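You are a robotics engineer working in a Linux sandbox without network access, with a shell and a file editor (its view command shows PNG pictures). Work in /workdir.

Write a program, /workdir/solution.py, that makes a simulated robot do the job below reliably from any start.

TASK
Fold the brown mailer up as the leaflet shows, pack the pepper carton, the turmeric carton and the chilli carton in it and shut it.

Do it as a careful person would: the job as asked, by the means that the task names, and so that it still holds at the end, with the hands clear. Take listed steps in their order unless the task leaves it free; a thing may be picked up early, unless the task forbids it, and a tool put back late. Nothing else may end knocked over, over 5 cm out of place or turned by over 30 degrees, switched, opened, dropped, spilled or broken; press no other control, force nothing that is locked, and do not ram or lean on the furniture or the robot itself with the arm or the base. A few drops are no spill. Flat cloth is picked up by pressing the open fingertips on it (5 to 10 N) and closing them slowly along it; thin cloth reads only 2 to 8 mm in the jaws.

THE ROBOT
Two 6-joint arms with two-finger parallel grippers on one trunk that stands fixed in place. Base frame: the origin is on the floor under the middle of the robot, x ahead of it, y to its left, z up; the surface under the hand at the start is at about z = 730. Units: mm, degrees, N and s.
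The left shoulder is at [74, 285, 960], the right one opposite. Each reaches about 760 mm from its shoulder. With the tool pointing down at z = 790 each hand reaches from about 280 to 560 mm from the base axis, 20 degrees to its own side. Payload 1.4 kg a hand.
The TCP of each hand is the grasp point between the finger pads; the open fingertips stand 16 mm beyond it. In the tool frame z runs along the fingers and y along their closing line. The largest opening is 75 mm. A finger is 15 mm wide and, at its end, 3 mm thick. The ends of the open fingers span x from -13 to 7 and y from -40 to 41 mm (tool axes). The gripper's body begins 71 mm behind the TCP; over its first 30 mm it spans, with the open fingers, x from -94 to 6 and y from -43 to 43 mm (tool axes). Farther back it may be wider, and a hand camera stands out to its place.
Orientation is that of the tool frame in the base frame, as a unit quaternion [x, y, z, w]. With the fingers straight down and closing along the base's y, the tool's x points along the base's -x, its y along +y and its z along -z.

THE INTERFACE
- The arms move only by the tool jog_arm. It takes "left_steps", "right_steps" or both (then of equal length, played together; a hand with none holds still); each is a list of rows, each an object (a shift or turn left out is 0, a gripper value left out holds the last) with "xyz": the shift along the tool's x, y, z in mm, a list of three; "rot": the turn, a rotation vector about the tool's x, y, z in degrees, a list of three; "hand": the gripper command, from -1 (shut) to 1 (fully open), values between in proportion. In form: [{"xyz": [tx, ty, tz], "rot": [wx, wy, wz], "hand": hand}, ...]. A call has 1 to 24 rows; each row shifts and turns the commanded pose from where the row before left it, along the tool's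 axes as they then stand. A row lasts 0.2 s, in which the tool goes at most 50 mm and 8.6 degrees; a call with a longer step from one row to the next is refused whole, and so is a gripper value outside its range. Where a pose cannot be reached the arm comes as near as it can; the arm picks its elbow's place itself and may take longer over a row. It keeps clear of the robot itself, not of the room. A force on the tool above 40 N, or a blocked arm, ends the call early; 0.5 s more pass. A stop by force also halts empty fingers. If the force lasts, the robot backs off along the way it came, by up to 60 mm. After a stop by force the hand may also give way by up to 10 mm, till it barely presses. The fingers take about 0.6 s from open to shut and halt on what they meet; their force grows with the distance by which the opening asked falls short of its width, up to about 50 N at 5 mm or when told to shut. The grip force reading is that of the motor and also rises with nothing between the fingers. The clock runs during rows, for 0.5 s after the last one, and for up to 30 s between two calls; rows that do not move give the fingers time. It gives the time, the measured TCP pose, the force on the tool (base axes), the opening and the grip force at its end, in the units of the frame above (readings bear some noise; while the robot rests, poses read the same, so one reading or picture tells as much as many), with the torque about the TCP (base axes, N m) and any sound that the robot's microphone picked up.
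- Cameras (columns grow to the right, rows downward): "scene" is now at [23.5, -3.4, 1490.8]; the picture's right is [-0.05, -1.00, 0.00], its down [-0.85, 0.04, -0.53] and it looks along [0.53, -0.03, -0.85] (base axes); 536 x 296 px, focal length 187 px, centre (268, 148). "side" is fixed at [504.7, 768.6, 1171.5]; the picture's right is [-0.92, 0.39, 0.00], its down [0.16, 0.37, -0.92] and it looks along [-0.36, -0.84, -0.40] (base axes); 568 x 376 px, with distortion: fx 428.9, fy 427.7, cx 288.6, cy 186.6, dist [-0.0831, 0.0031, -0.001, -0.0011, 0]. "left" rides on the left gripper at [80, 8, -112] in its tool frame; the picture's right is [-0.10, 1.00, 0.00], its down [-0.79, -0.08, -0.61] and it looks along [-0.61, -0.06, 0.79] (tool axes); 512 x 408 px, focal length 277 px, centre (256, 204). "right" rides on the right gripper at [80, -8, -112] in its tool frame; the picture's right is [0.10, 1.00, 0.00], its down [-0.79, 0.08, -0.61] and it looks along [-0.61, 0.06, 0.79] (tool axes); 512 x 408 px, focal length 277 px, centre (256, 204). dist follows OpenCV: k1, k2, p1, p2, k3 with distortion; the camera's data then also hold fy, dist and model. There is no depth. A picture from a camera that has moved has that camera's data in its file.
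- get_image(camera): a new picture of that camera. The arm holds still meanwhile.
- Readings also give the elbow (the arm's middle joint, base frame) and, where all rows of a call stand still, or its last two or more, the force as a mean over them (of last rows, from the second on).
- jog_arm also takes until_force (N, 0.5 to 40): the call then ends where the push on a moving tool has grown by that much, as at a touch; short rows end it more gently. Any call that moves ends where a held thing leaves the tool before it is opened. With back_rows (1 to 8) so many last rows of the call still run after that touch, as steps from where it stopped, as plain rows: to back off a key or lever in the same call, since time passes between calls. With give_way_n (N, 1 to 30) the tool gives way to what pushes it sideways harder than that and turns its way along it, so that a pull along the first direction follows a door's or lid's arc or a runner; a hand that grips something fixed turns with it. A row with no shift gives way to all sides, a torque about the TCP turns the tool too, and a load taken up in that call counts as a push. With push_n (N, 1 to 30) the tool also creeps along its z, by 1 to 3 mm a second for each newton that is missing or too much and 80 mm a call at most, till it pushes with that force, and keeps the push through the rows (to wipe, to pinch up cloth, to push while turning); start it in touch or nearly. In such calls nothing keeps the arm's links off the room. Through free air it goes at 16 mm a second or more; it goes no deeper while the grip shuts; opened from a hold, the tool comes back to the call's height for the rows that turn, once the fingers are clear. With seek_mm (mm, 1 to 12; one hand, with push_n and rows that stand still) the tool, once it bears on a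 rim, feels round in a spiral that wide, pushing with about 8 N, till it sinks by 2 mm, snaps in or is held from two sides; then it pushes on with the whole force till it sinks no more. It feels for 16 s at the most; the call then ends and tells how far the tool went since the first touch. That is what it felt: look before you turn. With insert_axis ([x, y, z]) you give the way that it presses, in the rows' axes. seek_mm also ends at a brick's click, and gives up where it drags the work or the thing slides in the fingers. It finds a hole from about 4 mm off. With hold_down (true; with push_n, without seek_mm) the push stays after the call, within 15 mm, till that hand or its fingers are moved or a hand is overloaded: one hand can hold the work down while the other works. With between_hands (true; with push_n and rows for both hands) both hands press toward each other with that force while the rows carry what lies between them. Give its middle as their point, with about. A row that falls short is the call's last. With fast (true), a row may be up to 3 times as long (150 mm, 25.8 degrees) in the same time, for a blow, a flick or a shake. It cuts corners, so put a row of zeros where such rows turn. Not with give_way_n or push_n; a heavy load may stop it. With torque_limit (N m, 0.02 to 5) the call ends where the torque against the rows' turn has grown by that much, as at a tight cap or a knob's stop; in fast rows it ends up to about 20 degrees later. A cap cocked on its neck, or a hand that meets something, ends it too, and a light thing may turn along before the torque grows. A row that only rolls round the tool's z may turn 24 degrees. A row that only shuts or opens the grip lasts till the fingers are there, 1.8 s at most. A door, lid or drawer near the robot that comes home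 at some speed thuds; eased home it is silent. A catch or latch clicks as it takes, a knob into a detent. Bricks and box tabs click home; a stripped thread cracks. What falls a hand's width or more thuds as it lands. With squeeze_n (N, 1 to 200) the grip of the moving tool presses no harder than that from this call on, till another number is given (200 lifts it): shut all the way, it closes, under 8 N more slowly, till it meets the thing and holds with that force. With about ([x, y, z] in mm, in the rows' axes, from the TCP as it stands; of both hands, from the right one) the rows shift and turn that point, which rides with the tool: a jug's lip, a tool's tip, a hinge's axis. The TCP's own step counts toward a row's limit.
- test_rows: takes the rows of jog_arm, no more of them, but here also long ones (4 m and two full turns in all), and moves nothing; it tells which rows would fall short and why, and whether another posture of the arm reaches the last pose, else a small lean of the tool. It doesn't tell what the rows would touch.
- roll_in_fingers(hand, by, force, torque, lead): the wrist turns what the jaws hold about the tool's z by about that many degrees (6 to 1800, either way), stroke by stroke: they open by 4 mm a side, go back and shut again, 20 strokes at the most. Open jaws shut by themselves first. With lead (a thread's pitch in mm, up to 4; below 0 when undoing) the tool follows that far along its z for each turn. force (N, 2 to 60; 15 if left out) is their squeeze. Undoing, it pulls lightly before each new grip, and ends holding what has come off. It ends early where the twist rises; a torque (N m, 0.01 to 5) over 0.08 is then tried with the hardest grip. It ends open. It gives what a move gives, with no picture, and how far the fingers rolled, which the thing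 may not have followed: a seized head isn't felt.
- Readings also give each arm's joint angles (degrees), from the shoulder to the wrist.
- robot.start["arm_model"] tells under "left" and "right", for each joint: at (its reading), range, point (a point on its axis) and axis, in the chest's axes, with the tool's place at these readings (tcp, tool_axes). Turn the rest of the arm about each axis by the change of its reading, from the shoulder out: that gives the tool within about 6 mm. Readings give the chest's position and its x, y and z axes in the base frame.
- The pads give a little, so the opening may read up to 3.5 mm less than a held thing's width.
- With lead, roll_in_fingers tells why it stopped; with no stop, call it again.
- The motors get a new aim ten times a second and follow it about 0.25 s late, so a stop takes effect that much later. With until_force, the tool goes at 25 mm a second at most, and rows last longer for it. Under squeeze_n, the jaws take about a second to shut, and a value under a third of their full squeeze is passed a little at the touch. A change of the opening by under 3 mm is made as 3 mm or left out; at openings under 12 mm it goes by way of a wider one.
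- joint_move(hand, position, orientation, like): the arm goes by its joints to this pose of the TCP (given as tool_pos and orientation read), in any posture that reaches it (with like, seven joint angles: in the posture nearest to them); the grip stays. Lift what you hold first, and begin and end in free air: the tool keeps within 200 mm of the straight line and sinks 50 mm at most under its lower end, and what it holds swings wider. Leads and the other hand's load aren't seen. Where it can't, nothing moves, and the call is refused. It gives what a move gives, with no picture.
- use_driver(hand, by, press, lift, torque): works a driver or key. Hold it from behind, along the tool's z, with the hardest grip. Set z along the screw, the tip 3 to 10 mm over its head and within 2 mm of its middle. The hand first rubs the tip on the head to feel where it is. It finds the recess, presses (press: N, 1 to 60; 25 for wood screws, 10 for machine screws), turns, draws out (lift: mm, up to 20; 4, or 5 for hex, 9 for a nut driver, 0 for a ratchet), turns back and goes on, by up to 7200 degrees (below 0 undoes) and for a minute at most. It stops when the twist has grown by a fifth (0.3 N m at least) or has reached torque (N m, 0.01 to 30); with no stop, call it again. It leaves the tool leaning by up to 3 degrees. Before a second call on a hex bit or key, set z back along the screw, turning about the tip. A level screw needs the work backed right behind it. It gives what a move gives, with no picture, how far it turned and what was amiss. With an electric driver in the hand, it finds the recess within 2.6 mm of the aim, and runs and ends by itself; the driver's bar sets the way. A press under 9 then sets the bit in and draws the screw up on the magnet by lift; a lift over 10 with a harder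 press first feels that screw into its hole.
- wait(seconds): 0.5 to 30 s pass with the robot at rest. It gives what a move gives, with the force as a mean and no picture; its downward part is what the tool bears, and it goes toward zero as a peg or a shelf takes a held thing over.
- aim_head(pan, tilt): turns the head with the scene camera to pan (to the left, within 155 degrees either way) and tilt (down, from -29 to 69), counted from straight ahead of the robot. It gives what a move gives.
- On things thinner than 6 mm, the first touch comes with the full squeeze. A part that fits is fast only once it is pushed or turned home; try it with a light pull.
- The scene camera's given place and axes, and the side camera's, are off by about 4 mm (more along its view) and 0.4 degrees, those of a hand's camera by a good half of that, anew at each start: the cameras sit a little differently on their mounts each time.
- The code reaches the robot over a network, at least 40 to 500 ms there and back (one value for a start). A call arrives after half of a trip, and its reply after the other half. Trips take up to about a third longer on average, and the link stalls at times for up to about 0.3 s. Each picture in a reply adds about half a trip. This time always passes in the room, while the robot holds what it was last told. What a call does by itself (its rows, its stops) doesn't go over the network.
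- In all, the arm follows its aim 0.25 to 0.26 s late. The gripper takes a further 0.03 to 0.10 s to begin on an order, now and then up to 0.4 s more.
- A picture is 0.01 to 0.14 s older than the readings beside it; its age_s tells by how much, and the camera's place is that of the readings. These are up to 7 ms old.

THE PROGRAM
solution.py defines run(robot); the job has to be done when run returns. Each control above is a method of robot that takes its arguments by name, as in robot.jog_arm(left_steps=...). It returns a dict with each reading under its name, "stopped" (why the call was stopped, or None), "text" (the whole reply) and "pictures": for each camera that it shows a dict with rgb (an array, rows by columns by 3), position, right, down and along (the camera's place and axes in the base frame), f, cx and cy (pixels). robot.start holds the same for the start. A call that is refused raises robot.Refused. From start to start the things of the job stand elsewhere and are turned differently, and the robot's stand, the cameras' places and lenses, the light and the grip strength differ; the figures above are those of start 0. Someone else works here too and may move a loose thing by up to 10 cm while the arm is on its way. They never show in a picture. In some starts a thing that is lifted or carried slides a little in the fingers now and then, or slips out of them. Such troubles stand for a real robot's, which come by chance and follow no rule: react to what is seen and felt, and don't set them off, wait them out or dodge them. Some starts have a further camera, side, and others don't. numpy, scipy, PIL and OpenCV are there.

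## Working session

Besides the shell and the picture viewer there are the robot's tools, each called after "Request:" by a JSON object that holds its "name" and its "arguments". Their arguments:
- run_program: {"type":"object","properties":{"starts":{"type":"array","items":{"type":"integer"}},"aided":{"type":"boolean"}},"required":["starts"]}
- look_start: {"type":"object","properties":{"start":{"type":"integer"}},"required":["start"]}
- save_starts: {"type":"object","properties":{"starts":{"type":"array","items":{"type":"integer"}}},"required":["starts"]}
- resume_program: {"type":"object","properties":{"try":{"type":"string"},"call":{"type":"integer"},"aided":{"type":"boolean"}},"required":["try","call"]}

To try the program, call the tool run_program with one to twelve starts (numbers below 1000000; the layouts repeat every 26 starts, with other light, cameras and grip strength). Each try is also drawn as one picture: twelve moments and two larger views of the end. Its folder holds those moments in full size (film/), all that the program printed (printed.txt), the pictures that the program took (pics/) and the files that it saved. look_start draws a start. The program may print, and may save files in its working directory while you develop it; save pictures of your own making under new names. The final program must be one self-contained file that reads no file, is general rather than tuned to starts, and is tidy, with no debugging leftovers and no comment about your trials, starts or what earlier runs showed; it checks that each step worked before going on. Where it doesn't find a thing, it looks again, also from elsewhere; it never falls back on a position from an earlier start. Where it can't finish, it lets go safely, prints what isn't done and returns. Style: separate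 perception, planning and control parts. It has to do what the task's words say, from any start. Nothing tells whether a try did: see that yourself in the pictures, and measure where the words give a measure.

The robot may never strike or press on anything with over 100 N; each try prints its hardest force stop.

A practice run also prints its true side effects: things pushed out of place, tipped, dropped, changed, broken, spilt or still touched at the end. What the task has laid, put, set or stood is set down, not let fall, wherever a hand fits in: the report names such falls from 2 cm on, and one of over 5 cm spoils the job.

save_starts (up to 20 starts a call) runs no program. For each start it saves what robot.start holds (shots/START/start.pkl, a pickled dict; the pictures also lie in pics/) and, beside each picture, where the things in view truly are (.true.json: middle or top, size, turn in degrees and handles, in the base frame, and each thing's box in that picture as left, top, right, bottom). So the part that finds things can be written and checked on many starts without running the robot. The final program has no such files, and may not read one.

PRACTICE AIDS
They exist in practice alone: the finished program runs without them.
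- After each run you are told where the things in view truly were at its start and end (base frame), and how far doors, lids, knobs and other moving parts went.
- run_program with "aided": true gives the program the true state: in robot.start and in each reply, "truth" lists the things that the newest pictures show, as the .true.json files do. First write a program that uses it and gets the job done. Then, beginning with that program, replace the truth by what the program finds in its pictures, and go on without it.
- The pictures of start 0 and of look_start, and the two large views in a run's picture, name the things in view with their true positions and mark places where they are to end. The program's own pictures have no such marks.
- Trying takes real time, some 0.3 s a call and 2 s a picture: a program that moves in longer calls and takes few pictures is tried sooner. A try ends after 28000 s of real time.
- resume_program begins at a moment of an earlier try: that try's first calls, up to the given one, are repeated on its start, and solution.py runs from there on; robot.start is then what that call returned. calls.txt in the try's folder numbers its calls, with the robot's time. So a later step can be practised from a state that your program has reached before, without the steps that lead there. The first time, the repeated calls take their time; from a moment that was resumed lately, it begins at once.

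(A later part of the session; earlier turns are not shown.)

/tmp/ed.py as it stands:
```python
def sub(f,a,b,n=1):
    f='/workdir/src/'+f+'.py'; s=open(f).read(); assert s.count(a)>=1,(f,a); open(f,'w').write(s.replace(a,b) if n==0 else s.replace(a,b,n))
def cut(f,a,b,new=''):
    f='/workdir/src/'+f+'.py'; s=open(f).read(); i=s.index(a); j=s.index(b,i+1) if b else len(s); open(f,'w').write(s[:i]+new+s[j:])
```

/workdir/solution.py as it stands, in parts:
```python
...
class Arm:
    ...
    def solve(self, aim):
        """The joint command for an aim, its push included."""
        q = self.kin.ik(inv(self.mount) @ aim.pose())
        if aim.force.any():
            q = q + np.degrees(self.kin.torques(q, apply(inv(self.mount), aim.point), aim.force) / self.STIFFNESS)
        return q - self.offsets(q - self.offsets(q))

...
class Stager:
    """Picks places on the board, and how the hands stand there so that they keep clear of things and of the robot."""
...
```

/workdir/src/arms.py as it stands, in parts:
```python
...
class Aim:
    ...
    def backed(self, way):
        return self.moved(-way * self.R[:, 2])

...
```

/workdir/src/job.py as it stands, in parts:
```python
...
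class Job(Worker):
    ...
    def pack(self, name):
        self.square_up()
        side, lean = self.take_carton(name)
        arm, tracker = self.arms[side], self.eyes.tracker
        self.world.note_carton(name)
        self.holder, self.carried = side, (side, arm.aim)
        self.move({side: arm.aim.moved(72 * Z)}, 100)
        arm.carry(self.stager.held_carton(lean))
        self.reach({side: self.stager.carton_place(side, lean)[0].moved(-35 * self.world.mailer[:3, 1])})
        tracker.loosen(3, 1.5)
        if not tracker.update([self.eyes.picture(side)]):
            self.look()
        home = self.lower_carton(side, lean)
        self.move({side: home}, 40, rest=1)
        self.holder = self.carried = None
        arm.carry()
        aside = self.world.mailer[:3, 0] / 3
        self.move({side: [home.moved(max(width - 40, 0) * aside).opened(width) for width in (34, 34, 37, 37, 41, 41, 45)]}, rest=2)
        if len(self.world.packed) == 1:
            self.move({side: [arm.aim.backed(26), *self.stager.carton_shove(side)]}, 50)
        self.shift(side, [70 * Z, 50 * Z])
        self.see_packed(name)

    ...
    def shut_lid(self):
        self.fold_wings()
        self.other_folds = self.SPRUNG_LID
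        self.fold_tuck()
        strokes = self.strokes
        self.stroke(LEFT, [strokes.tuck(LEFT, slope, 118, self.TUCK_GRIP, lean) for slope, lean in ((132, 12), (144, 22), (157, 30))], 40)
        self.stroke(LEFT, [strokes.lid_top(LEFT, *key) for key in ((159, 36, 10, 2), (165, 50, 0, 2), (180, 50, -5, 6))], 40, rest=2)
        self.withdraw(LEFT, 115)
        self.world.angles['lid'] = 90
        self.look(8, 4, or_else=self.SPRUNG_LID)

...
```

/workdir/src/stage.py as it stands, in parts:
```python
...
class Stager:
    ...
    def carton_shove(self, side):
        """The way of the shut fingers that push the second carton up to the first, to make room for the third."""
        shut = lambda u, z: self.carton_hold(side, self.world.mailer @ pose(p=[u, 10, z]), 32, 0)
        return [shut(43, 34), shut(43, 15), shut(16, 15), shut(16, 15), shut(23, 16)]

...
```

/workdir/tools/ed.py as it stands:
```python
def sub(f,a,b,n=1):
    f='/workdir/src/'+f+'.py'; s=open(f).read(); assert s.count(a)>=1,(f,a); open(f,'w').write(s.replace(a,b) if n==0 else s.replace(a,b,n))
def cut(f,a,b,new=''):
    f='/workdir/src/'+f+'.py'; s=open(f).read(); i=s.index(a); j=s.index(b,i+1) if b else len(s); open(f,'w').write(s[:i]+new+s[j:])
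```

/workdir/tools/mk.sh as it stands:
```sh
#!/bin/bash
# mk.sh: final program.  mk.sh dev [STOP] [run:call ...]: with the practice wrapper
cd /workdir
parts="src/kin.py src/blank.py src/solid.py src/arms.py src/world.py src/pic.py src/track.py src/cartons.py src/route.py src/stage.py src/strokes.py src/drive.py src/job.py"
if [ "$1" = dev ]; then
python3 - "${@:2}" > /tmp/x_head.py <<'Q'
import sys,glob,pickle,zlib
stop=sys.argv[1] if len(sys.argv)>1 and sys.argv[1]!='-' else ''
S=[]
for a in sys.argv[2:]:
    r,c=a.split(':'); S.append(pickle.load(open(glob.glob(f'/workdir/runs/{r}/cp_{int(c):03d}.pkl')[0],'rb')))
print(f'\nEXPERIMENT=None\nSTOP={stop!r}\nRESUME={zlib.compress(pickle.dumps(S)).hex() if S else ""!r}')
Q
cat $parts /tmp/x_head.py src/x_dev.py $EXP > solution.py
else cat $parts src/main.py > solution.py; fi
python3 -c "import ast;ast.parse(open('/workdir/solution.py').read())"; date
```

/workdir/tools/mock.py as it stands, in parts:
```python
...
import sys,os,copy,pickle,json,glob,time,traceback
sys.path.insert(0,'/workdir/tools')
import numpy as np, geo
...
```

View /workdir/v/a.png

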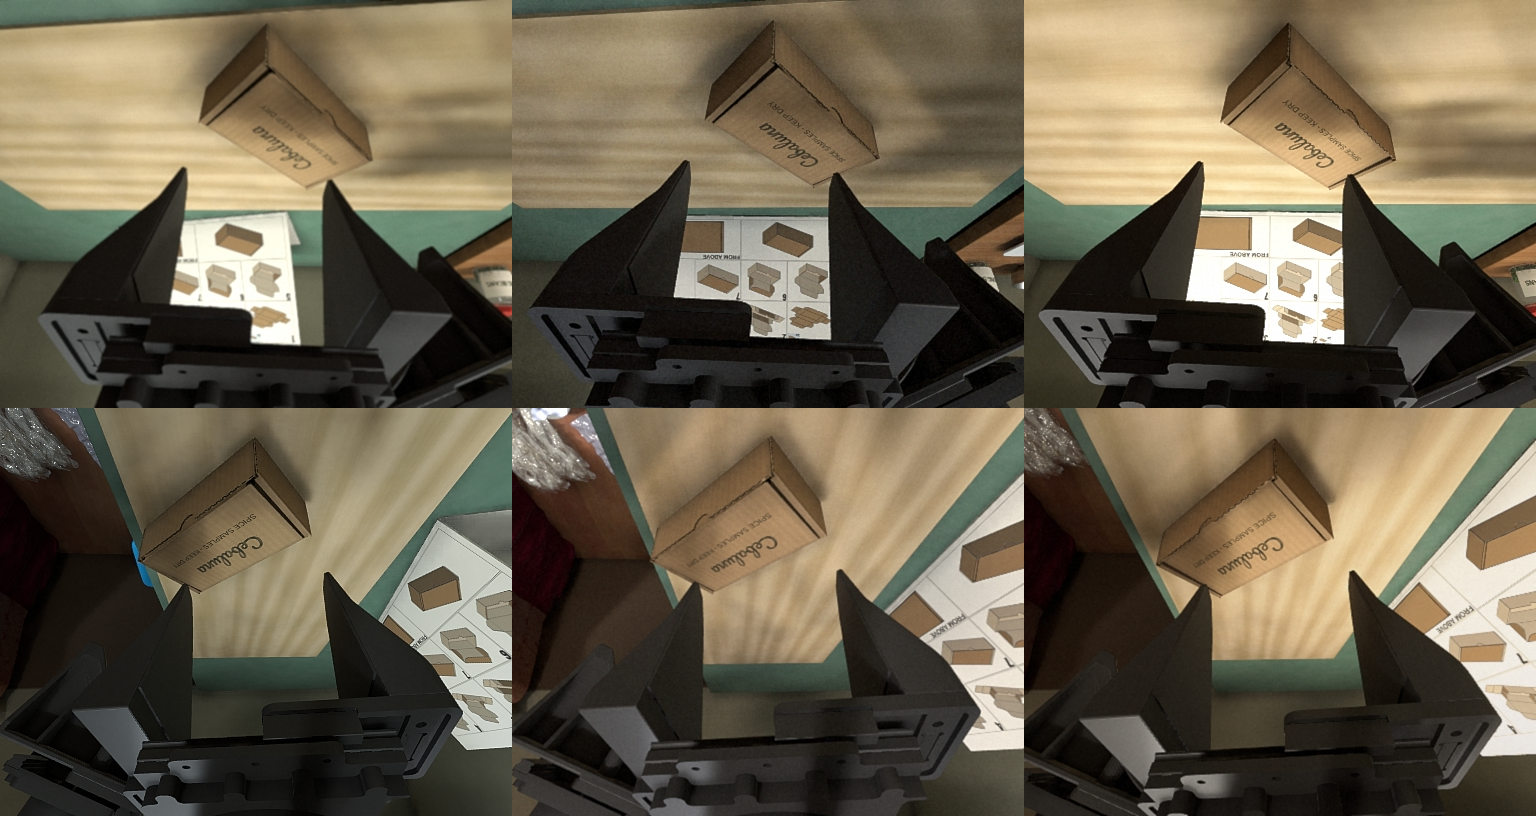

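```bash
cd /workdir && python3 - <<'E'
import sys; sys.path.insert(0,'/workdir/tools')
from ed import *
sub('job',"arm.aim.backed(26), *self.stager.carton_shove(side)","arm.aim.backed(44), *self.stager.carton_shove(side)")
sub('stage',"[shut(43, 34), shut(43, 15),","[shut(43, 43), shut(43, 15),")
sub('job',"(165, 50, 0, 2), (180, 50, -5, 6))","(165, 50, 0, 2), (183, 50, -5, 8))")
E
sed -n 40,110p tools/mock.py; ls shots | tr '\n' ' '; grep -n "== clearing" -A8 runs/*/trace.txt | grep -i "pull_carton" | grep -E "start(22|48|74|100|126|152|178)/" | cut -c1-200 | tail -20
```

```text
            return {n:1 for n in names if n in w.cartons or n in w.packed}
        job.eyes.find_cartons=fc
        play,stroke=job.driver.play,job.stroke
        def play2(*a):
            play(*a)
            st=[f.name for f in traceback.extract_stack() if f.name not in ('play2','move','ensure','<lambda>','stroke','stroke2','action2','move2','bear_down')]
            s.tag='/'.join(st[-2:]); s.pending and s.mark(s.tag)
        def stroke2(side,keys,speed=60.,rest=0):
            s.pending=False
            for k,key in enumerate(keys):
                stroke(side,[key],speed); s.t-=.9*(k>0); s.mark(f'{s.tag}.{k}')
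            s.pending=True
        move=job.move
        def move2(ways,*a,**k):
            move(ways,*a,**k)
            for side in ways:
                arm=job.arms[side]; arm.force=-arm.aim.force*[1,1,arm.aim.force[2]<-10]
                if any(f.name=='drag' for f in traceback.extract_stack()): arm.reading=arm.kin.fk(arm.solve(arm.aim.moved(np.zeros(3))))
        job.move=move2
        s.pending=True; job.driver.play=play2; job.stroke=stroke2; job.say=lambda t,m=True: print('   ',t)
        G['print']=lambda *a,**k: None if str(a[0]).startswith('==') and not LEVEL else print(*a,**k)
        job.driver.sounds=lambda:'click'
    def low(s,k,v,info):
        if k not in s.worst or v<s.worst[k][0]: s.worst[k]=(v,info)
    def check(s):
        S={}
        for a in s.job.arms.values():
            q=a.kin.ik(s.T[a.name]); S[a.name]=so=a.solids(q,s.w[a.name]); p,r=so.beads()
            room=np.minimum(q-a.kin.limits[:,0],a.kin.limits[:,1]-q); room[2]-=20
            s.low(a.name[0]+'m',room.min(),f'j{room.argmin()+1}')
            s.low(a.name[0]+'plat',(TRUNK.distances(p)-r).min(),'')
            s.low(a.name[0]+'floor',(s.job.world.headroom(p)-r)[so.owner>=10].min(),'')
        p,r=S['left'].beads(); d=S['right'].distances(p)-r; s.low('arms',d.min(),NAMES[d.min(1).argmin()]); s.S=S
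    def mark(s,tag):
        s.check(); w=s.job.world; fr=panel_frames(w.angles); out=''
        for h,so in s.S.items():
            hits=[]
            for n,p in [] if w.mailer is None else [(n,apply(w.mailer@fr[n],p)) for n,p in PANEL_POINTS.items()]+[(n,apply(T,CARTON_TOP)) for n,T in w.cartons.items()]:
                P=p[p[:,2]>745]
                if len(P):
                    d=so.distances(P).min(1)
                    if d.min()<5: hits.append(f'{n}:{NAMES[d.argmin()]}:{d.min():.0f}')
            if hits: out+=f' {h[0]}[{" ".join(hits)}]'
        lim={'m':4,'plat':9,'floor':-1,'arms':18}
        bad=' '.join(f'{k}={v[0]:.0f}{v[1]}' for k,v in s.worst.items() if v[0]<lim[k if k=='arms' else k[1:]])
        rep=bad==getattr(s,'bad',''); s.bad=bad
        if (bad and not rep) or (out and LEVEL) or LEVEL>1: print(f'{s.t:4.0f}s {tag:14s}',out if LEVEL else '','  !!'+bad if bad else '')
        s.worst={}
        if any(a in tag for a in sys.argv[1:]):
            hands={a.name:(a.pose_at(a.kin.ik(s.T[a.name])),s.w[a.name]) for a in s.job.arms.values()}
            for eye in json.loads(os.environ.get('EYES','[[60,-520,330],[520,160,300]]')):
                s.ims.append(geo.scene(w.mailer,w.angles,hands,eye,tag,620,size=(480,400)))
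    def reply(s):
        s.n+=1
        r=dict(time=s.t,stopped=None,text='')
        for h in s.T:
            r[h+'_tool_pos']=s.T[h][:3,3].tolist(); r[h+'_orientation']=Rot.from_matrix(s.T[h][:3,:3]).as_quat().tolist()
            r[h+'_contact_force']=[0,0,4.]; r[h+'_grasp_force']=3*(s.w[h]<27); r[h+'_gripper_width']=38.2 if abs(s.w[h]-30)<.1 and any(f.name in ('take_carton','pack') for f in traceback.extract_stack()) else max(s.w[h],1.2)
        return r
    def jog_arm(s,left_steps=None,right_steps=None,**k):
        S={h:v for h,v in (('left',left_steps),('right',right_steps)) if v}
        for i in range(len(next(iter(S.values())))):
            for h,v in S.items():
                assert np.linalg.norm(v[i]['xyz'])<=50 and np.linalg.norm(v[i]['rot'])<=8.6
                s.T[h]=s.T[h]@pose(from_rotvec(v[i].get('rot',[0,0,0])),v[i].get('xyz',[0,0,0]))
                if 'hand' in v[i]: s.w[h]=(v[i]['hand']+1)*37.5
            s.t+=.2; s.check()
        s.t+=.9
        return s.reply()
    def wait(s,seconds): s.t+=seconds; return s.reply()
    def aim_head(s,**k): return s.reply()
0 1 10 11 12 13 14 15 16 17 18 19 2 20 21 22 23 24 25 3 4 5 6 7 8 9 runs/047_start48/trace.txt-15-#12 21s pull_carton/reach M472,5,-45
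runs/047_start48/trace.txt-17-#14 23s pull_carton/reach M472,5,-45
runs/047_start48/trace.txt-18-#15 25s clear_way/pull_carton M472,5,-45 |l [269  60   6] F[-1 -0  2] w28
runs/047_start48/trace.txt-19-#16 26s clear_way/pull_carton M472,5,-45 |l [286  81   5] F[-1  1 -1] w28
runs/047_start48/trace.txt-20-#17 29s clear_way/pull_carton M472,5,-45 |l [352 166   5] F[ 1 -2  1] w28
runs/047_start48/trace.txt-21-#18 31s clear_way/pull_carton M472,5,-45 |l [348 161  65] F[ 0  0 -2] w60
runs/053_start74/trace.txt-15-#12 17s pull_carton/reach M472,5,-45
runs/053_start74/trace.txt-17-#14 18s pull_carton/reach M472,5,-45
runs/053_start74/trace.txt-18-#15 20s clear_way/pull_carton M472,5,-45 |l [269  57   7] F[1 0 1] w28
runs/053_start74/trace.txt-19-#16 21s clear_way/pull_carton M472,5,-45 |l [284  78   5] F[-2  1 -0] w28
runs/053_start74/trace.txt-20-#17 24s clear_way/pull_carton M472,5,-45 |l [341 167   5] F[ 1 -1  1] w28
runs/053_start74/trace.txt-21-#18 25s clear_way/pull_carton M472,5,-45 |l [339 162  63] F[ 0 -1 -1] w60
runs/055_start126/trace.txt-15-#12 18s pull_carton/reach M472,5,-45
runs/055_start126/trace.txt-17-#14 20s pull_carton/reach M472,5,-45
runs/055_start126/trace.txt-18-#15 22s clear_way/pull_carton M472,5,-45 |l [278  55   6] F[-0 -0  2] w28
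runs/055_start126/trace.txt-19-#16 23s clear_way/pull_carton M472,5,-45 |l [290  77   5] F[ 1 -1  1] w28
runs/055_start126/trace.txt-20-#17 25s clear_way/pull_carton M472,5,-45 |l [339 169   6] F[-1  0  1] w28
runs/055_start126/trace.txt-21-#18 27s clear_way/pull_carton M472,5,-45 |l [330 153  64] F[ 0  2 -3] w60
```

```bash
cd /workdir && cat > /tmp/exp.py <<'E'

_pull = Stager.carton_pull
def _pull2(self, side, name, goal):
    r = _pull(self, side, name, goal)
    a = self.arms[side]
    print('PULL', side, name, self.world.cartons[name][:2,3], 'goal', goal, 'first', r[0].point, 'last', r[1].point, 'z-axis', r[0].R[:,2].round(2), r[1].R[:,2].round(2), 'open', r[0].opening, r[0].force, a.solve(r[0]), a.solve(r[1]))
    return r
Stager.carton_pull = _pull2
E
EXP=/tmp/exp.py tools/mk.sh dev "lifting the lid" >/dev/null; START=22 ALL=2 python3 tools/mock.py 2>&1 | head -30; cp old/solution_062.py solution.py; for n in 012 013 014 015 016 017 018 019 020 021 022 023 024 025 026; do ls runs/062_start1010/pics/ | grep ^$n | grep png; done | tr '\n' ' '
```

```text
######## start 22
== looking for the blank
   3s survey/reach    
  10s go_to_view/reach  
  16s go_to_view/reach  
== folding the front wall up
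== clearing the board
PULL -1 pepper [330. 288.] goal [350. 390.] first [320.2 238.1 746. ] last [345.8 368.4 746. ] z-axis [ 0.  0. -1.] [ 0.  0. -1.] open 28.0 [0. 0. 0.] [ 22.6  22.5 134.3  23.2  90.  -78.5] [  -5.2   23.3  132.9   23.8   90.  -106.3]
  21s pull_carton/reach  
PULL -1 pepper [330. 288.] goal [350. 390.] first [320.2 238.1 746. ] last [345.8 368.4 746. ] z-axis [ 0.  0. -1.] [ 0.  0. -1.] open 28.0 [0. 0. 0.] [ 22.6  22.5 134.3  23.2  90.  -78.5] [  -5.2   23.3  132.9   23.8   90.  -106.3]
  23s pull_carton/reach  
  25s clear_way/pull_carton  
  27s clear_way/pull_carton  l[pepper:f0:-2] 
  29s clear_way/pull_carton  
  31s clear_way/pull_carton  
== laying the blank straight
  35s drag/reach      
  37s lay_blank/drag  
  42s lay_blank/drag  
  43s lay_blank/drag  
  45s go_to_view/reach  
  50s go_to_view/reach  
  56s go_to_view/reach  
  61s go_to_view/reach  
  67s go_to_view/reach  
  72s go_to_view/reach  
  80s go_to_view/reach  
  85s press/reach     
  87s fold_front/press  
  89s work/fold_front.0  
012_left.png 015_left.png 026_right.png 
```

View /workdir/runs/062_start1010/film/01_42s.png

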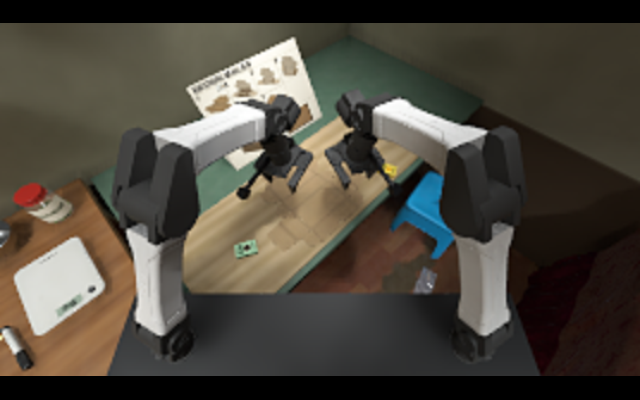

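```bash
cd /workdir && tools/mk.sh dev - >/dev/null; (for s in 0 3 22 25; do (START=$s ALL=2 python3 tools/mock.py 2>&1 | grep -E "####|/pack |shut_lid|CRASH|ALL DONE|While|!!" | cut -c1-170 > /tmp/m$s.txt) & done; wait); tail -n 40 /tmp/m3.txt; for s in 0 22 25; do grep -E "####|CRASH|ALL DONE|While|!!" /tmp/m$s.txt; done; tools/mk.sh; diff solution.py old/solution_062.py
```

```text
######## start 3
 199s work/fold_ear.1  r[front:f2:-5 fearR:f3:-3]   !!lm=4j3
 203s go_to_view/reach  r[front:f2:-5 fearR:f3:-3]   !!lm=2j3
 247s work/fold_ear.1  l[front:f2:-5 fearL:f3:-2]   !!rm=4j3
 250s go_to_view/reach  l[front:f2:-5 fearL:f3:-2]   !!rm=2j3
 358s work/pack       
 368s work/pack       
 371s work/pack       l[topL:f3:4 innerL:f3:4] 
 388s work/pack       
 399s work/pack       
 402s work/pack       
 407s work/pack       
 439s work/pack       
 451s work/pack       
 454s work/pack       
 537s shut_lid/fold_tuck.0  r[lid:f2:-0 wingR:f0:-2] l[tuck:f0:4] 
 537s shut_lid/fold_tuck.1  r[lid:f2:-0 wingR:f0:-2] l[tuck:f0:4] 
 537s shut_lid/fold_tuck.2  r[lid:f2:-0 wingR:f0:-2] l[tuck:f0:5] 
 538s shut_lid/fold_tuck.3  r[lid:f2:-0 wingR:f0:-2] l[tuck:f0:1] 
 538s shut_lid/fold_tuck.4  r[lid:f2:-0 wingR:f0:-2] l[tuck:f1:-1] 
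 539s shut_lid/fold_tuck.0  r[lid:f2:-0 wingR:f0:-2] l[tuck:f1:1] 
 540s shut_lid/fold_tuck.0  r[lid:f2:-0 wingR:f0:-2] l[tuck:f1:2] 
 541s shut_lid/fold_tuck.0  r[lid:f2:-0 wingR:f0:-2] l[tuck:f1:2] 
 543s shut_lid/fold_tuck.0  r[lid:f2:-0 wingR:f0:-2] l[lid:f0:-2 tuck:f0:3] 
 550s work/shut_lid.0  l[lid:f0:-1 tuck:f0:3] 
 551s work/shut_lid.1  l[lid:f0:-1 tuck:f0:3] 
 551s work/shut_lid.2  l[lid:f0:0 tuck:f0:3] 
 554s work/shut_lid.0  l[lid:f0:3 tuck:f0:5] 
 554s work/shut_lid.1  l[lid:f0:3] 
 555s work/shut_lid.2  l[lid:f0:3] 
ALL DONE 561.0999999999929
######## start 0
 133s work/fold_front.0    !!rfloor=-3
 317s work/fold_ear.1  r[front:f2:-5 fearR:f3:-3]   !!lm=2j3
 321s go_to_view/reach  r[front:f2:-5 fearR:f3:-3]   !!lm=1j3
 365s work/fold_ear.1  l[front:f2:-5 fearL:f3:-3]   !!rm=2j3
 369s go_to_view/reach  l[front:f2:-5 fearL:f3:-3]   !!rm=1j3
 638s fold_wing/reach  r[lid:f0:-0 wingR:f0:-2]   !!lm=3j6
 669s fold_tuck/release_lid  l[lid:f0:-2 tuck:f0:3]   !!rm=2j3
ALL DONE 684.2000000000062
######## start 22
 424s take_carton/pull_carton    !!rfloor=-15
 425s take_carton/pull_carton    !!rfloor=-9
ALL DONE 563.999999999993
######## start 25
 197s work/fold_ear.1  r[front:f2:-5 fearR:f3:-3]   !!lm=4j3
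 200s go_to_view/reach  r[front:f2:-5 fearR:f3:-3]   !!lm=2j3
 244s work/fold_ear.1  l[front:f2:-5 fearL:f3:-3]   !!rm=4j3
 248s go_to_view/reach  l[front:f2:-5 fearL:f3:-3]   !!rm=2j3
 366s pack/take_carton  l[pepper:f1:-0]   !!lm=4j3
ALL DONE 573.4999999999943
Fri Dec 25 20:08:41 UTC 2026
1446c1446
<         return [shut(43, 43), shut(43, 15), shut(16, 15), shut(16, 15), shut(23, 16)]
---
>         return [shut(43, 34), shut(43, 15), shut(16, 15), shut(16, 15), shut(23, 16)]
2287c2287
<             self.move({side: [arm.aim.backed(44), *self.stager.carton_shove(side)]}, 50)
---
>             self.move({side: [arm.aim.backed(26), *self.stager.carton_shove(side)]}, 50)
2364c2364
<         self.stroke(LEFT, [strokes.lid_top(LEFT, *key) for key in ((159, 36, 10, 2), (165, 50, 0, 2), (183, 50, -5, 8))], 40, rest=2)
---
>         self.stroke(LEFT, [strokes.lid_top(LEFT, *key) for key in ((159, 36, 10, 2), (165, 50, 0, 2), (180, 50, -5, 6))], 40, rest=2)
```

```bash
cd /workdir && cp solution.py old/solution_066.py && cp -r src old/src_066
```

```text
(no output)
```

Request:
{"name": "run_program", "arguments": {"starts": [1013,1014,1015,1016,1017,1018,1019,1020,1021,1022,1023,1024]}}

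```text
start 1013: the program ran to its end; ended at 694 s after 343 calls; force stops 0; side effects: none; picture: runs/066_start1013/film.png
truly, at the start (base frame, mm): brown mailer middle [401.0, 5.0, 741.0], turned -45.0 degrees; pepper carton middle [210.0, 288.0, 748.0], turned -141.0 degrees; brown mailer inside top [404.0, 8.0, 742.0], turned -45.0 degrees; turmeric carton middle [602.0, -138.0, 748.0], turned 123.0 degrees; chilli carton middle [713.0, -145.0, 748.0], turned 73.0 degrees; brown mailer front wall middle [350.0, -46.0, 741.0], turned to 0.0 degrees (shut 90.0, open 0.0); brown mailer right front ear middle [424.0, -117.0, 741.0], turned to -0.0 degrees (shut 90.0, open 0.0); brown mailer left front ear middle [278.0, 28.0, 741.0], turned to -0.0 degrees (shut 90.0, open 0.0); brown mailer right outer wall middle [480.0, -74.0, 741.0], turned to 0.0 degrees (shut 90.0, open 0.0); brown mailer left inner wall middle [282.0, 124.0, 741.0], turned to -0.0 degrees (shut 90.0, open 0.0); brown mailer right wall top middle [500.0, -94.0, 741.0], turned to -0.0 degrees (shut 90.0, open 0.0); brown mailer left wall top middle [302.0, 104.0, 741.0], turned to -0.0 degrees (shut 90.0, open 0.0); brown mailer left outer wall middle [322.0, 84.0, 741.0], turned to 0.0 degrees (shut 90.0, open 0.0); brown mailer left back ear middle [378.0, 128.0, 741.0], turned to 0.0 degrees (shut 90.0, open 0.0); brown mailer right inner wall middle [520.0, -114.0, 741.0], turned to -0.0 degrees (shut 90.0, open 0.0); brown mailer back wall middle [452.0, 56.0, 741.0], turned to -0.0 degrees (shut 90.0, open 0.0)
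truly, at the end (base frame, mm): brown mailer middle [385.0, 0.0, 741.0], turned -94.0 degrees; pepper carton middle [400.0, 39.0, 750.0], turned -95.0 degrees; brown mailer inside top [389.0, 0.0, 742.0], turned -94.0 degrees; turmeric carton middle [398.0, -1.0, 750.0], turned 85.0 degrees; chilli carton middle [389.0, -40.0, 750.0], turned 85.0 degrees; brown mailer right wall top middle [379.0, -84.0, 793.0], turned to 89.3 degrees (shut 90.0, open 0.0); brown mailer left wall top middle [391.0, 83.0, 793.0], turned to 87.9 degrees (shut 90.0, open 0.0); brown mailer right front ear middle [353.0, -82.0, 766.0], turned to 89.4 degrees (shut 90.0, open 0.0); brown mailer right lid wing middle [380.0, -73.0, 772.0], turned to 103.3 degrees (shut 90.0, open 0.0); brown mailer left front ear middle [365.0, 85.0, 766.0], turned to 89.4 degrees (shut 90.0, open 0.0); brown mailer right inner wall middle [379.0, -81.0, 768.0], turned to 89.9 degrees (shut 90.0, open 0.0); brown mailer right outer wall middle [379.0, -86.0, 767.0], turned to 89.5 degrees (shut 90.0, open 0.0); brown mailer left lid wing middle [391.0, 76.0, 772.0], turned to 93.6 degrees (shut 90.0, open 0.0); brown mailer left inner wall middle [391.0, 81.0, 768.0], turned to 91.3 degrees (shut 90.0, open 0.0); brown mailer left outer wall middle [392.0, 86.0, 767.0], turned to 89.5 degrees (shut 90.0, open 0.0); brown mailer lid middle [385.0, 0.0, 791.0], turned to 91.2 degrees (shut 90.0, open 0.0)
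truly, parts that move: brown mailer front wall turns from 90 (shut) to 0 (open) degrees: 0 at the start, 0 to 145 on the way, 89 at the end; brown mailer right front ear turns from 90 (shut) to 0 (open) degrees: -0 at the start, -12.6 to 172 on the way, 89.4 at the end; brown mailer left front ear turns from 90 (shut) to 0 (open) degrees: -0 at the start, -2 to 172 on the way, 89.4 at the end; brown mailer right outer wall turns from 90 (shut) to 0 (open) degrees: 0 at the start, 0 to 90.5 on the way, 89.5 at the end; brown mailer left inner wall turns from 90 (shut) to 0 (open) degrees: -0 at the start, -0 to 115.1 on the way, 91.3 at the end; brown mailer right wall top turns from 90 (shut) to 0 (open) degrees: -0 at the start, -0 to 101.2 on the way, 89.3 at the end; brown mailer left wall top turns from 90 (shut) to 0 (open) degrees: -0 at the start, -0.9 to 100.6 on the way, 87.9 at the end; brown mailer left outer wall turns from 90 (shut) to 0 (open) degrees: 0 at the start, -0.1 to 90.5 on the way, 89.5 at the end

start 1014: the program ran to its end; ended at 1006 s after 466 calls; force stops 0; side effects: none; picture: runs/066_start1014/film.png
truly, at the start (base frame, mm): brown mailer middle [237.0, -30.0, 741.0], turned -90.0 degrees; pepper carton middle [276.0, 310.0, 748.0], turned -164.0 degrees; brown mailer inside top [241.0, -30.0, 742.0], turned -90.0 degrees; turmeric carton middle [217.0, -333.0, 748.0], turned -117.0 degrees; chilli carton middle [354.0, -392.0, 748.0], turned 95.0 degrees; brown mailer back wall middle [309.0, -30.0, 741.0], turned to -0.0 degrees (shut 90.0, open 0.0); brown mailer left back ear middle [307.0, 73.0, 741.0], turned to 0.0 degrees (shut 90.0, open 0.0); sample parcel work board middle [305.0, -30.0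, 735.0], turned -90.0 degrees; brown mailer left outer wall middle [237.0, 82.0, 741.0], turned to 0.0 degrees (shut 90.0, open 0.0); brown mailer left wall top middle [237.0, 110.0, 741.0], turned to -0.0 degrees (shut 90.0, open 0.0); brown mailer lid middle [380.0, -30.0, 741.0], turned to -0.0 degrees (shut 90.0, open 0.0); brown mailer left lid wing middle [381.0, 66.0, 741.0], turned to 0.0 degrees (shut 90.0, open 0.0); brown mailer front wall middle [165.0, -30.0, 741.0], turned to 0.0 degrees (shut 90.0, open 0.0); brown mailer left front ear middle [167.0, 73.0, 741.0], turned to -0.0 degrees (shut 90.0, open 0.0); brown mailer left inner wall middle [237.0, 138.0, 741.0], turned to -0.0 degrees (shut 90.0, open 0.0); brown mailer right back ear middle [307.0, -133.0, 741.0], turned to 0.0 degrees (shut 90.0, open 0.0)
truly, at the end (base frame, mm): brown mailer middle [357.0, 5.0, 741.0], turned -93.0 degrees; pepper carton middle [368.0, 47.0, 750.0], turned -95.0 degrees; brown mailer inside top [361.0, 5.0, 742.0], turned -93.0 degrees; turmeric carton middle [370.0, 6.0, 750.0], turned -95.0 degrees; chilli carton middle [366.0, -34.0, 750.0], turned 85.0 degrees; brown mailer right wall top middle [353.0, -79.0, 793.0], turned to 88.7 degrees (shut 90.0, open 0.0); brown mailer left wall top middle [361.0, 89.0, 793.0], turned to 89.9 degrees (shut 90.0, open 0.0); brown mailer left front ear middle [334.0, 90.0, 766.0], turned to 89.4 degrees (shut 90.0, open 0.0); brown mailer right front ear middle [327.0, -77.0, 766.0], turned to 89.4 degrees (shut 90.0, open 0.0); brown mailer right lid wing middle [354.0, -68.0, 772.0], turned to 103.3 degrees (shut 90.0, open 0.0); brown mailer left lid wing middle [361.0, 81.0, 772.0], turned to 93.7 degrees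 (shut 90.0, open 0.0); brown mailer right inner wall middle [354.0, -76.0, 768.0], turned to 90.5 degrees (shut 90.0, open 0.0); brown mailer right outer wall middle [353.0, -81.0, 767.0], turned to 89.5 degrees (shut 90.0, open 0.0); brown mailer left inner wall middle [361.0, 86.0, 768.0], turned to 89.3 degrees (shut 90.0, open 0.0); brown mailer left outer wall middle [361.0, 91.0, 767.0], turned to 89.5 degrees (shut 90.0, open 0.0); brown mailer lid middle [357.0, 5.0, 791.0], turned to 91.2 degrees (shut 90.0, open 0.0)
truly, parts that move: brown mailer back wall turns from 90 (shut) to 0 (open) degrees: -0 at the start, -0.2 to 154.8 on the way, 91.5 at the end; brown mailer left back ear turns from 90 (shut) to 0 (open) degrees: 0 at the start, -35.5 to 172 on the way, 89.4 at the end; brown mailer left outer wall turns from 90 (shut) to 0 (open) degrees: 0 at the start, -0.1 to 90.5 on the way, 89.5 at the end; brown mailer left wall top turns from 90 (shut) to 0 (open) degrees: -0 at the start, -1 to 102.4 on the way, 89.9 at the end; brown mailer lid turns from 90 (shut) to 0 (open) degrees: -0 at the start, -19.7 to 91.2 on the way, 91.2 at the end; brown mailer left lid wing turns from 90 (shut) to 0 (open) degrees: 0 at the start, -9.1 to 172 on the way, 93.7 at the end; brown mailer front wall turns from 90 (shut) to 0 (open) degrees: 0 at the start, 0 to 142.1 on the way, 89 at the end; brown mailer left front ear turns from 90 (shut) to 0 (open) degrees: -0 at the start, -7.4 to 172 on the way, 89.4 at the end

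start 1015: the program ran to its end; ended at 635 s after 328 calls; force stops 0; side effects: none; picture: runs/066_start1015/film.png
truly, at the start (base frame, mm): brown mailer middle [401.0, 5.0, 741.0], turned -45.0 degrees; pepper carton middle [256.0, 247.0, 748.0], turned -132.0 degrees; brown mailer inside top [404.0, 8.0, 742.0], turned -45.0 degrees; turmeric carton middle [552.0, -187.0, 748.0], turned -11.0 degrees; chilli carton middle [677.0, -146.0, 748.0], turned -64.0 degrees; brown mailer left inner wall middle [282.0, 124.0, 741.0], turned to -0.0 degrees (shut 90.0, open 0.0); brown mailer left wall top middle [302.0, 104.0, 741.0], turned to -0.0 degrees (shut 90.0, open 0.0); brown mailer left outer wall middle [322.0, 84.0, 741.0], turned to 0.0 degrees (shut 90.0, open 0.0); brown mailer left back ear middle [378.0, 127.0, 741.0], turned to 0.0 degrees (shut 90.0, open 0.0); brown mailer left front ear middle [278.0, 28.0, 741.0], turned to -0.0 degrees (shut 90.0, open 0.0); brown mailer left lid wing middle [434.0, 175.0, 741.0], turned to 0.0 degrees (shut 90.0, open 0.0); brown mailer back wall middle [452.0, 56.0, 741.0], turned to -0.0 degrees (shut 90.0, open 0.0); sample parcel work board middle [449.0, 53.0, 735.0], turned -45.0 degrees; brown mailer front wall middle [350.0, -46.0, 741.0], turned to 0.0 degrees (shut 90.0, open 0.0); brown mailer lid middle [502.0, 106.0, 741.0], turned to -0.0 degrees (shut 90.0, open 0.0); brown mailer tuck flap middle [550.0, 154.0, 741.0], turned to -0.0 degrees (shut 90.0, open 0.0)
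truly, at the end (base frame, mm): brown mailer middle [397.0, -4.0, 741.0], turned -94.0 degrees; pepper carton middle [407.0, 33.0, 750.0], turned -93.0 degrees; brown mailer inside top [401.0, -4.0, 742.0], turned -94.0 degrees; turmeric carton middle [404.0, -7.0, 750.0], turned -93.0 degrees; chilli carton middle [398.0, -47.0, 750.0], turned -93.0 degrees; brown mailer right wall top middle [391.0, -88.0, 793.0], turned to 83.5 degrees (shut 90.0, open 0.0); brown mailer left wall top middle [402.0, 80.0, 793.0], turned to 89.1 degrees (shut 90.0, open 0.0); brown mailer right front ear middle [365.0, -86.0, 766.0], turned to 89.4 degrees (shut 90.0, open 0.0); brown mailer right lid wing middle [392.0, -77.0, 772.0], turned to 103.3 degrees (shut 90.0, open 0.0); brown mailer left front ear middle [376.0, 81.0, 766.0], turned to 89.4 degrees (shut 90.0, open 0.0); brown mailer right inner wall middle [392.0, -85.0, 768.0], turned to 95.7 degrees (shut 90.0, open 0.0); brown mailer right outer wall middle [391.0, -90.0, 767.0], turned to 89.5 degrees (shut 90.0, open 0.0); brown mailer left lid wing middle [402.0, 72.0, 772.0], turned to 92.7 degrees (shut 90.0, open 0.0); brown mailer lid middle [397.0, -4.0, 791.0], turned to 91.2 degrees (shut 90.0, open 0.0); brown mailer left inner wall middle [402.0, 77.0, 768.0], turned to 90.1 degrees (shut 90.0, open 0.0); brown mailer left outer wall middle [403.0, 82.0, 767.0], turned to 89.5 degrees (shut 90.0, open 0.0)
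truly, parts that move: brown mailer left inner wall turns from 90 (shut) to 0 (open) degrees: -0 at the start, -0 to 110.7 on the way, 90.1 at the end; brown mailer left wall top turns from 90 (shut) to 0 (open) degrees: -0 at the start, -0.9 to 100.4 on the way, 89.1 at the end; brown mailer left outer wall turns from 90 (shut) to 0 (open) degrees: 0 at the start, -0.1 to 90.5 on the way, 89.5 at the end; brown mailer left back ear turns from 90 (shut) to 0 (open) degrees: 0 at the start, -46.3 to 172 on the way, 89.4 at the end; brown mailer left front ear turns from 90 (shut) to 0 (open) degrees: -0 at the start, -5.1 to 172 on the way, 89.4 at the end; brown mailer left lid wing turns from 90 (shut) to 0 (open) degrees: 0 at the start, -5.3 to 172 on the way, 92.7 at the end; brown mailer back wall turns from 90 (shut) to 0 (open) degrees: -0 at the start, -0 to 157.6 on the way, 91.5 at the end; brown mailer front wall turns from 90 (shut) to 0 (open) degrees: 0 at the start, 0 to 146.7 on the way, 89 at the end

start 1016: the program ran to its end; ended at 581 s after 329 calls; force stops 0; side effects: none; picture: runs/066_start1016/film.png
truly, at the start (base frame, mm): brown mailer middle [472.0, -66.0, 741.0], turned -45.0 degrees; pepper carton middle [385.0, 172.0, 748.0], turned -72.0 degrees; brown mailer inside top [474.0, -63.0, 742.0], turned -45.0 degrees; turmeric carton middle [704.0, -135.0, 748.0], turned -22.0 degrees; chilli carton middle [714.0, -325.0, 748.0], turned -17.0 degrees; brown mailer front wall middle [421.0, -116.0, 741.0], turned to 0.0 degrees (shut 90.0, open 0.0); brown mailer left front ear middle [349.0, -43.0, 741.0], turned to -0.0 degrees (shut 90.0, open 0.0); brown mailer right front ear middle [495.0,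 -188.0, 741.0], turned to -0.0 degrees (shut 90.0, open 0.0); brown mailer left inner wall middle [353.0, 53.0, 741.0], turned to -0.0 degrees (shut 90.0, open 0.0); brown mailer left wall top middle [372.0, 33.0, 741.0], turned to -0.0 degrees (shut 90.0, open 0.0); brown mailer left outer wall middle [392.0, 13.0, 741.0], turned to 0.0 degrees (shut 90.0, open 0.0); brown mailer right outer wall middle [551.0, -145.0, 741.0], turned to 0.0 degrees (shut 90.0, open 0.0); brown mailer right wall top middle [571.0, -165.0, 741.0], turned to -0.0 degrees (shut 90.0, open 0.0); brown mailer left back ear middle [448.0, 57.0, 741.0], turned to 0.0 degrees (shut 90.0, open 0.0); brown mailer back wall middle [523.0, -15.0, 741.0], turned to -0.0 degrees (shut 90.0, open 0.0); brown mailer right inner wall middle [590.0, -185.0, 741.0], turned to -0.0 degrees (shut 90.0, open 0.0)
truly, at the end (base frame, mm): brown mailer middle [392.0, -2.0, 741.0], turned -93.0 degrees; pepper carton middle [405.0, 44.0, 750.0], turned -96.0 degrees; brown mailer inside top [396.0, -2.0, 742.0], turned -93.0 degrees; turmeric carton middle [405.0, 4.0, 750.0], turned -96.0 degrees; chilli carton middle [400.0, -37.0, 750.0], turned -96.0 degrees; brown mailer right wall top middle [388.0, -86.0, 793.0], turned to 88.8 degrees (shut 90.0, open 0.0); brown mailer left wall top middle [397.0, 82.0, 793.0], turned to 89.1 degrees (shut 90.0, open 0.0); brown mailer right front ear middle [362.0, -84.0, 766.0], turned to 89.4 degrees (shut 90.0, open 0.0); brown mailer left front ear middle [370.0, 83.0, 766.0], turned to 89.4 degrees (shut 90.0, open 0.0); brown mailer right lid wing middle [389.0, -75.0, 772.0], turned to 103.3 degrees (shut 90.0, open 0.0); brown mailer left lid wing middle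 [396.0, 75.0, 772.0], turned to 91.1 degrees (shut 90.0, open 0.0); brown mailer right inner wall middle [388.0, -83.0, 768.0], turned to 90.4 degrees (shut 90.0, open 0.0); brown mailer right outer wall middle [388.0, -88.0, 767.0], turned to 89.5 degrees (shut 90.0, open 0.0); brown mailer left inner wall middle [396.0, 79.0, 768.0], turned to 90.1 degrees (shut 90.0, open 0.0); brown mailer left outer wall middle [397.0, 84.0, 767.0], turned to 89.5 degrees (shut 90.0, open 0.0); brown mailer lid middle [392.0, -2.0, 791.0], turned to 91.2 degrees (shut 90.0, open 0.0)
truly, parts that move: brown mailer front wall turns from 90 (shut) to 0 (open) degrees: 0 at the start, 0 to 146.3 on the way, 89 at the end; brown mailer left front ear turns from 90 (shut) to 0 (open) degrees: -0 at the start, -4.5 to 172 on the way, 89.4 at the end; brown mailer right front ear turns from 90 (shut) to 0 (open) degrees: -0 at the start, -15.4 to 172 on the way, 89.4 at the end; brown mailer left inner wall turns from 90 (shut) to 0 (open) degrees: -0 at the start, -0 to 112.6 on the way, 90.1 at the end; brown mailer left wall top turns from 90 (shut) to 0 (open) degrees: -0 at the start, -1 to 100.6 on the way, 89.1 at the end; brown mailer left outer wall turns from 90 (shut) to 0 (open) degrees: 0 at the start, -0.1 to 90.5 on the way, 89.5 at the end; brown mailer right outer wall turns from 90 (shut) to 0 (open) degrees: 0 at the start, 0 to 90.5 on the way, 89.5 at the end; brown mailer right wall top turns from 90 (shut) to 0 (open) degrees: -0 at the start, -0 to 98.5 on the way, 88.8 at the end

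start 1017: the program ran to its end; ended at 613 s after 340 calls; force stops 0; side effects: none; picture: runs/066_start1017/film.png
truly, at the start (base frame, mm): brown mailer middle [472.0, -66.0, 741.0], turned -45.0 degrees; pepper carton middle [310.0, 218.0, 748.0], turned -2.0 degrees; brown mailer inside top [474.0, -63.0, 742.0], turned -45.0 degrees; turmeric carton middle [591.0, -317.0, 748.0], turned 116.0 degrees; chilli carton middle [670.0, -124.0, 748.0], turned 160.0 degrees; brown mailer left inner wall middle [353.0, 53.0, 741.0], turned to -0.0 degrees (shut 90.0, open 0.0); brown mailer left wall top middle [372.0, 33.0, 741.0], turned to -0.0 degrees (shut 90.0, open 0.0); brown mailer left outer wall middle [392.0, 13.0, 741.0], turned to 0.0 degrees (shut 90.0, open 0.0); brown mailer left back ear middle [448.0, 57.0, 741.0], turned to 0.0 degrees (shut 90.0, open 0.0); brown mailer left front ear middle [349.0, -43.0, 741.0], turned to -0.0 degrees (shut 90.0, open 0.0); brown mailer left lid wing middle [505.0, 104.0, 741.0], turned to 0.0 degrees (shut 90.0, open 0.0); brown mailer front wall middle [421.0, -116.0, 741.0], turned to 0.0 degrees (shut 90.0, open 0.0); brown mailer back wall middle [523.0, -15.0, 741.0], turned to -0.0 degrees (shut 90.0, open 0.0); sample parcel work board middle [520.0, -18.0, 735.0], turned -45.0 degrees; brown mailer lid middle [573.0, 35.0, 741.0], turned to -0.0 degrees (shut 90.0, open 0.0); brown mailer right front ear middle [495.0, -188.0, 741.0], turned to -0.0 degrees (shut 90.0, open 0.0)
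truly, at the end (base frame, mm): brown mailer middle [381.0, 2.0, 741.0], turned -93.0 degrees; pepper carton middle [391.0, 40.0, 750.0], turned 85.0 degrees; brown mailer inside top [385.0, 1.0, 742.0], turned -93.0 degrees; turmeric carton middle [387.0, 0.0, 750.0], turned 85.0 degrees; chilli carton middle [388.0, -39.0, 750.0], turned 85.0 degrees; brown mailer right wall top middle [377.0, -82.0, 793.0], turned to 85.7 degrees (shut 90.0, open 0.0); brown mailer left wall top middle [385.0, 85.0, 793.0], turned to 91.7 degrees (shut 90.0, open 0.0); brown mailer right front ear middle [350.0, -81.0, 766.0], turned to 89.4 degrees (shut 90.0, open 0.0); brown mailer right lid wing middle [377.0, -71.0, 772.0], turned to 103.3 degrees (shut 90.0, open 0.0); brown mailer left front ear middle [359.0, 86.0, 766.0], turned to 89.4 degrees (shut 90.0, open 0.0); brown mailer right inner wall middle [377.0, -79.0, 768.0], turned to 93.5 degrees (shut 90.0, open 0.0); brown mailer right outer wall middle [376.0, -84.0, 767.0], turned to 89.5 degrees (shut 90.0, open 0.0); brown mailer left lid wing middle [385.0, 78.0, 772.0], turned to 91.8 degrees (shut 90.0, open 0.0); brown mailer left outer wall middle [386.0, 87.0, 767.0], turned to 89.5 degrees (shut 90.0, open 0.0); brown mailer left inner wall middle [385.0, 82.0, 768.0], turned to 87.5 degrees (shut 90.0, open 0.0); brown mailer lid middle [381.0, 2.0, 791.0], turned to 91.2 degrees (shut 90.0, open 0.0)
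truly, parts that move: brown mailer left inner wall turns from 90 (shut) to 0 (open) degrees: -0 at the start, -0 to 105.5 on the way, 87.5 at the end; brown mailer left wall top turns from 90 (shut) to 0 (open) degrees: -0 at the start, -0.8 to 100.6 on the way, 91.7 at the end; brown mailer left outer wall turns from 90 (shut) to 0 (open) degrees: 0 at the start, -0.2 to 90.5 on the way, 89.5 at the end; brown mailer left back ear turns from 90 (shut) to 0 (open) degrees: 0 at the start, -40 to 172 on the way, 89.4 at the end; brown mailer left front ear turns from 90 (shut) to 0 (open) degrees: -0 at the start, -0.2 to 172 on the way, 89.4 at the end; brown mailer left lid wing turns from 90 (shut) to 0 (open) degrees: 0 at the start, -7.2 to 172.1 on the way, 91.8 at the end; brown mailer front wall turns from 90 (shut) to 0 (open) degrees: 0 at the start, 0 to 143.2 on the way, 89 at the end; brown mailer back wall turns from 90 (shut) to 0 (open) degrees: -0 at the start, -0 to 156 on the way, 91.5 at the end

start 1018: the program ran to its end; ended at 632 s after 305 calls; force stops 0; side effects: none; picture: runs/066_start1018/film.png
truly, at the start (base frame, mm): brown mailer middle [472.0, -66.0, 741.0], turned -45.0 degrees; pepper carton middle [397.0, 173.0, 748.0], turned -70.0 degrees; brown mailer inside top [474.0, -63.0, 742.0], turned -45.0 degrees; turmeric carton middle [610.0, -318.0, 748.0], turned 28.0 degrees; chilli carton middle [689.0, -200.0, 748.0], turned -80.0 degrees; brown mailer front wall middle [421.0, -116.0, 741.0], turned to 0.0 degrees (shut 90.0, open 0.0); brown mailer left front ear middle [349.0, -43.0, 741.0], turned to -0.0 degrees (shut 90.0, open 0.0); brown mailer right front ear middle [495.0, -188.0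, 741.0], turned to -0.0 degrees (shut 90.0, open 0.0); brown mailer left inner wall middle [353.0, 53.0, 741.0], turned to -0.0 degrees (shut 90.0, open 0.0); brown mailer left wall top middle [372.0, 33.0, 741.0], turned to -0.0 degrees (shut 90.0, open 0.0); brown mailer left outer wall middle [392.0, 13.0, 741.0], turned to 0.0 degrees (shut 90.0, open 0.0); brown mailer right outer wall middle [551.0, -145.0, 741.0], turned to 0.0 degrees (shut 90.0, open 0.0); brown mailer right wall top middle [571.0, -165.0, 741.0], turned to -0.0 degrees (shut 90.0, open 0.0); brown mailer left back ear middle [448.0, 57.0, 741.0], turned to 0.0 degrees (shut 90.0, open 0.0); brown mailer right inner wall middle [590.0, -185.0, 741.0], turned to -0.0 degrees (shut 90.0, open 0.0); brown mailer back wall middle [523.0, -15.0, 741.0], turned to -0.0 degrees (shut 90.0, open 0.0)
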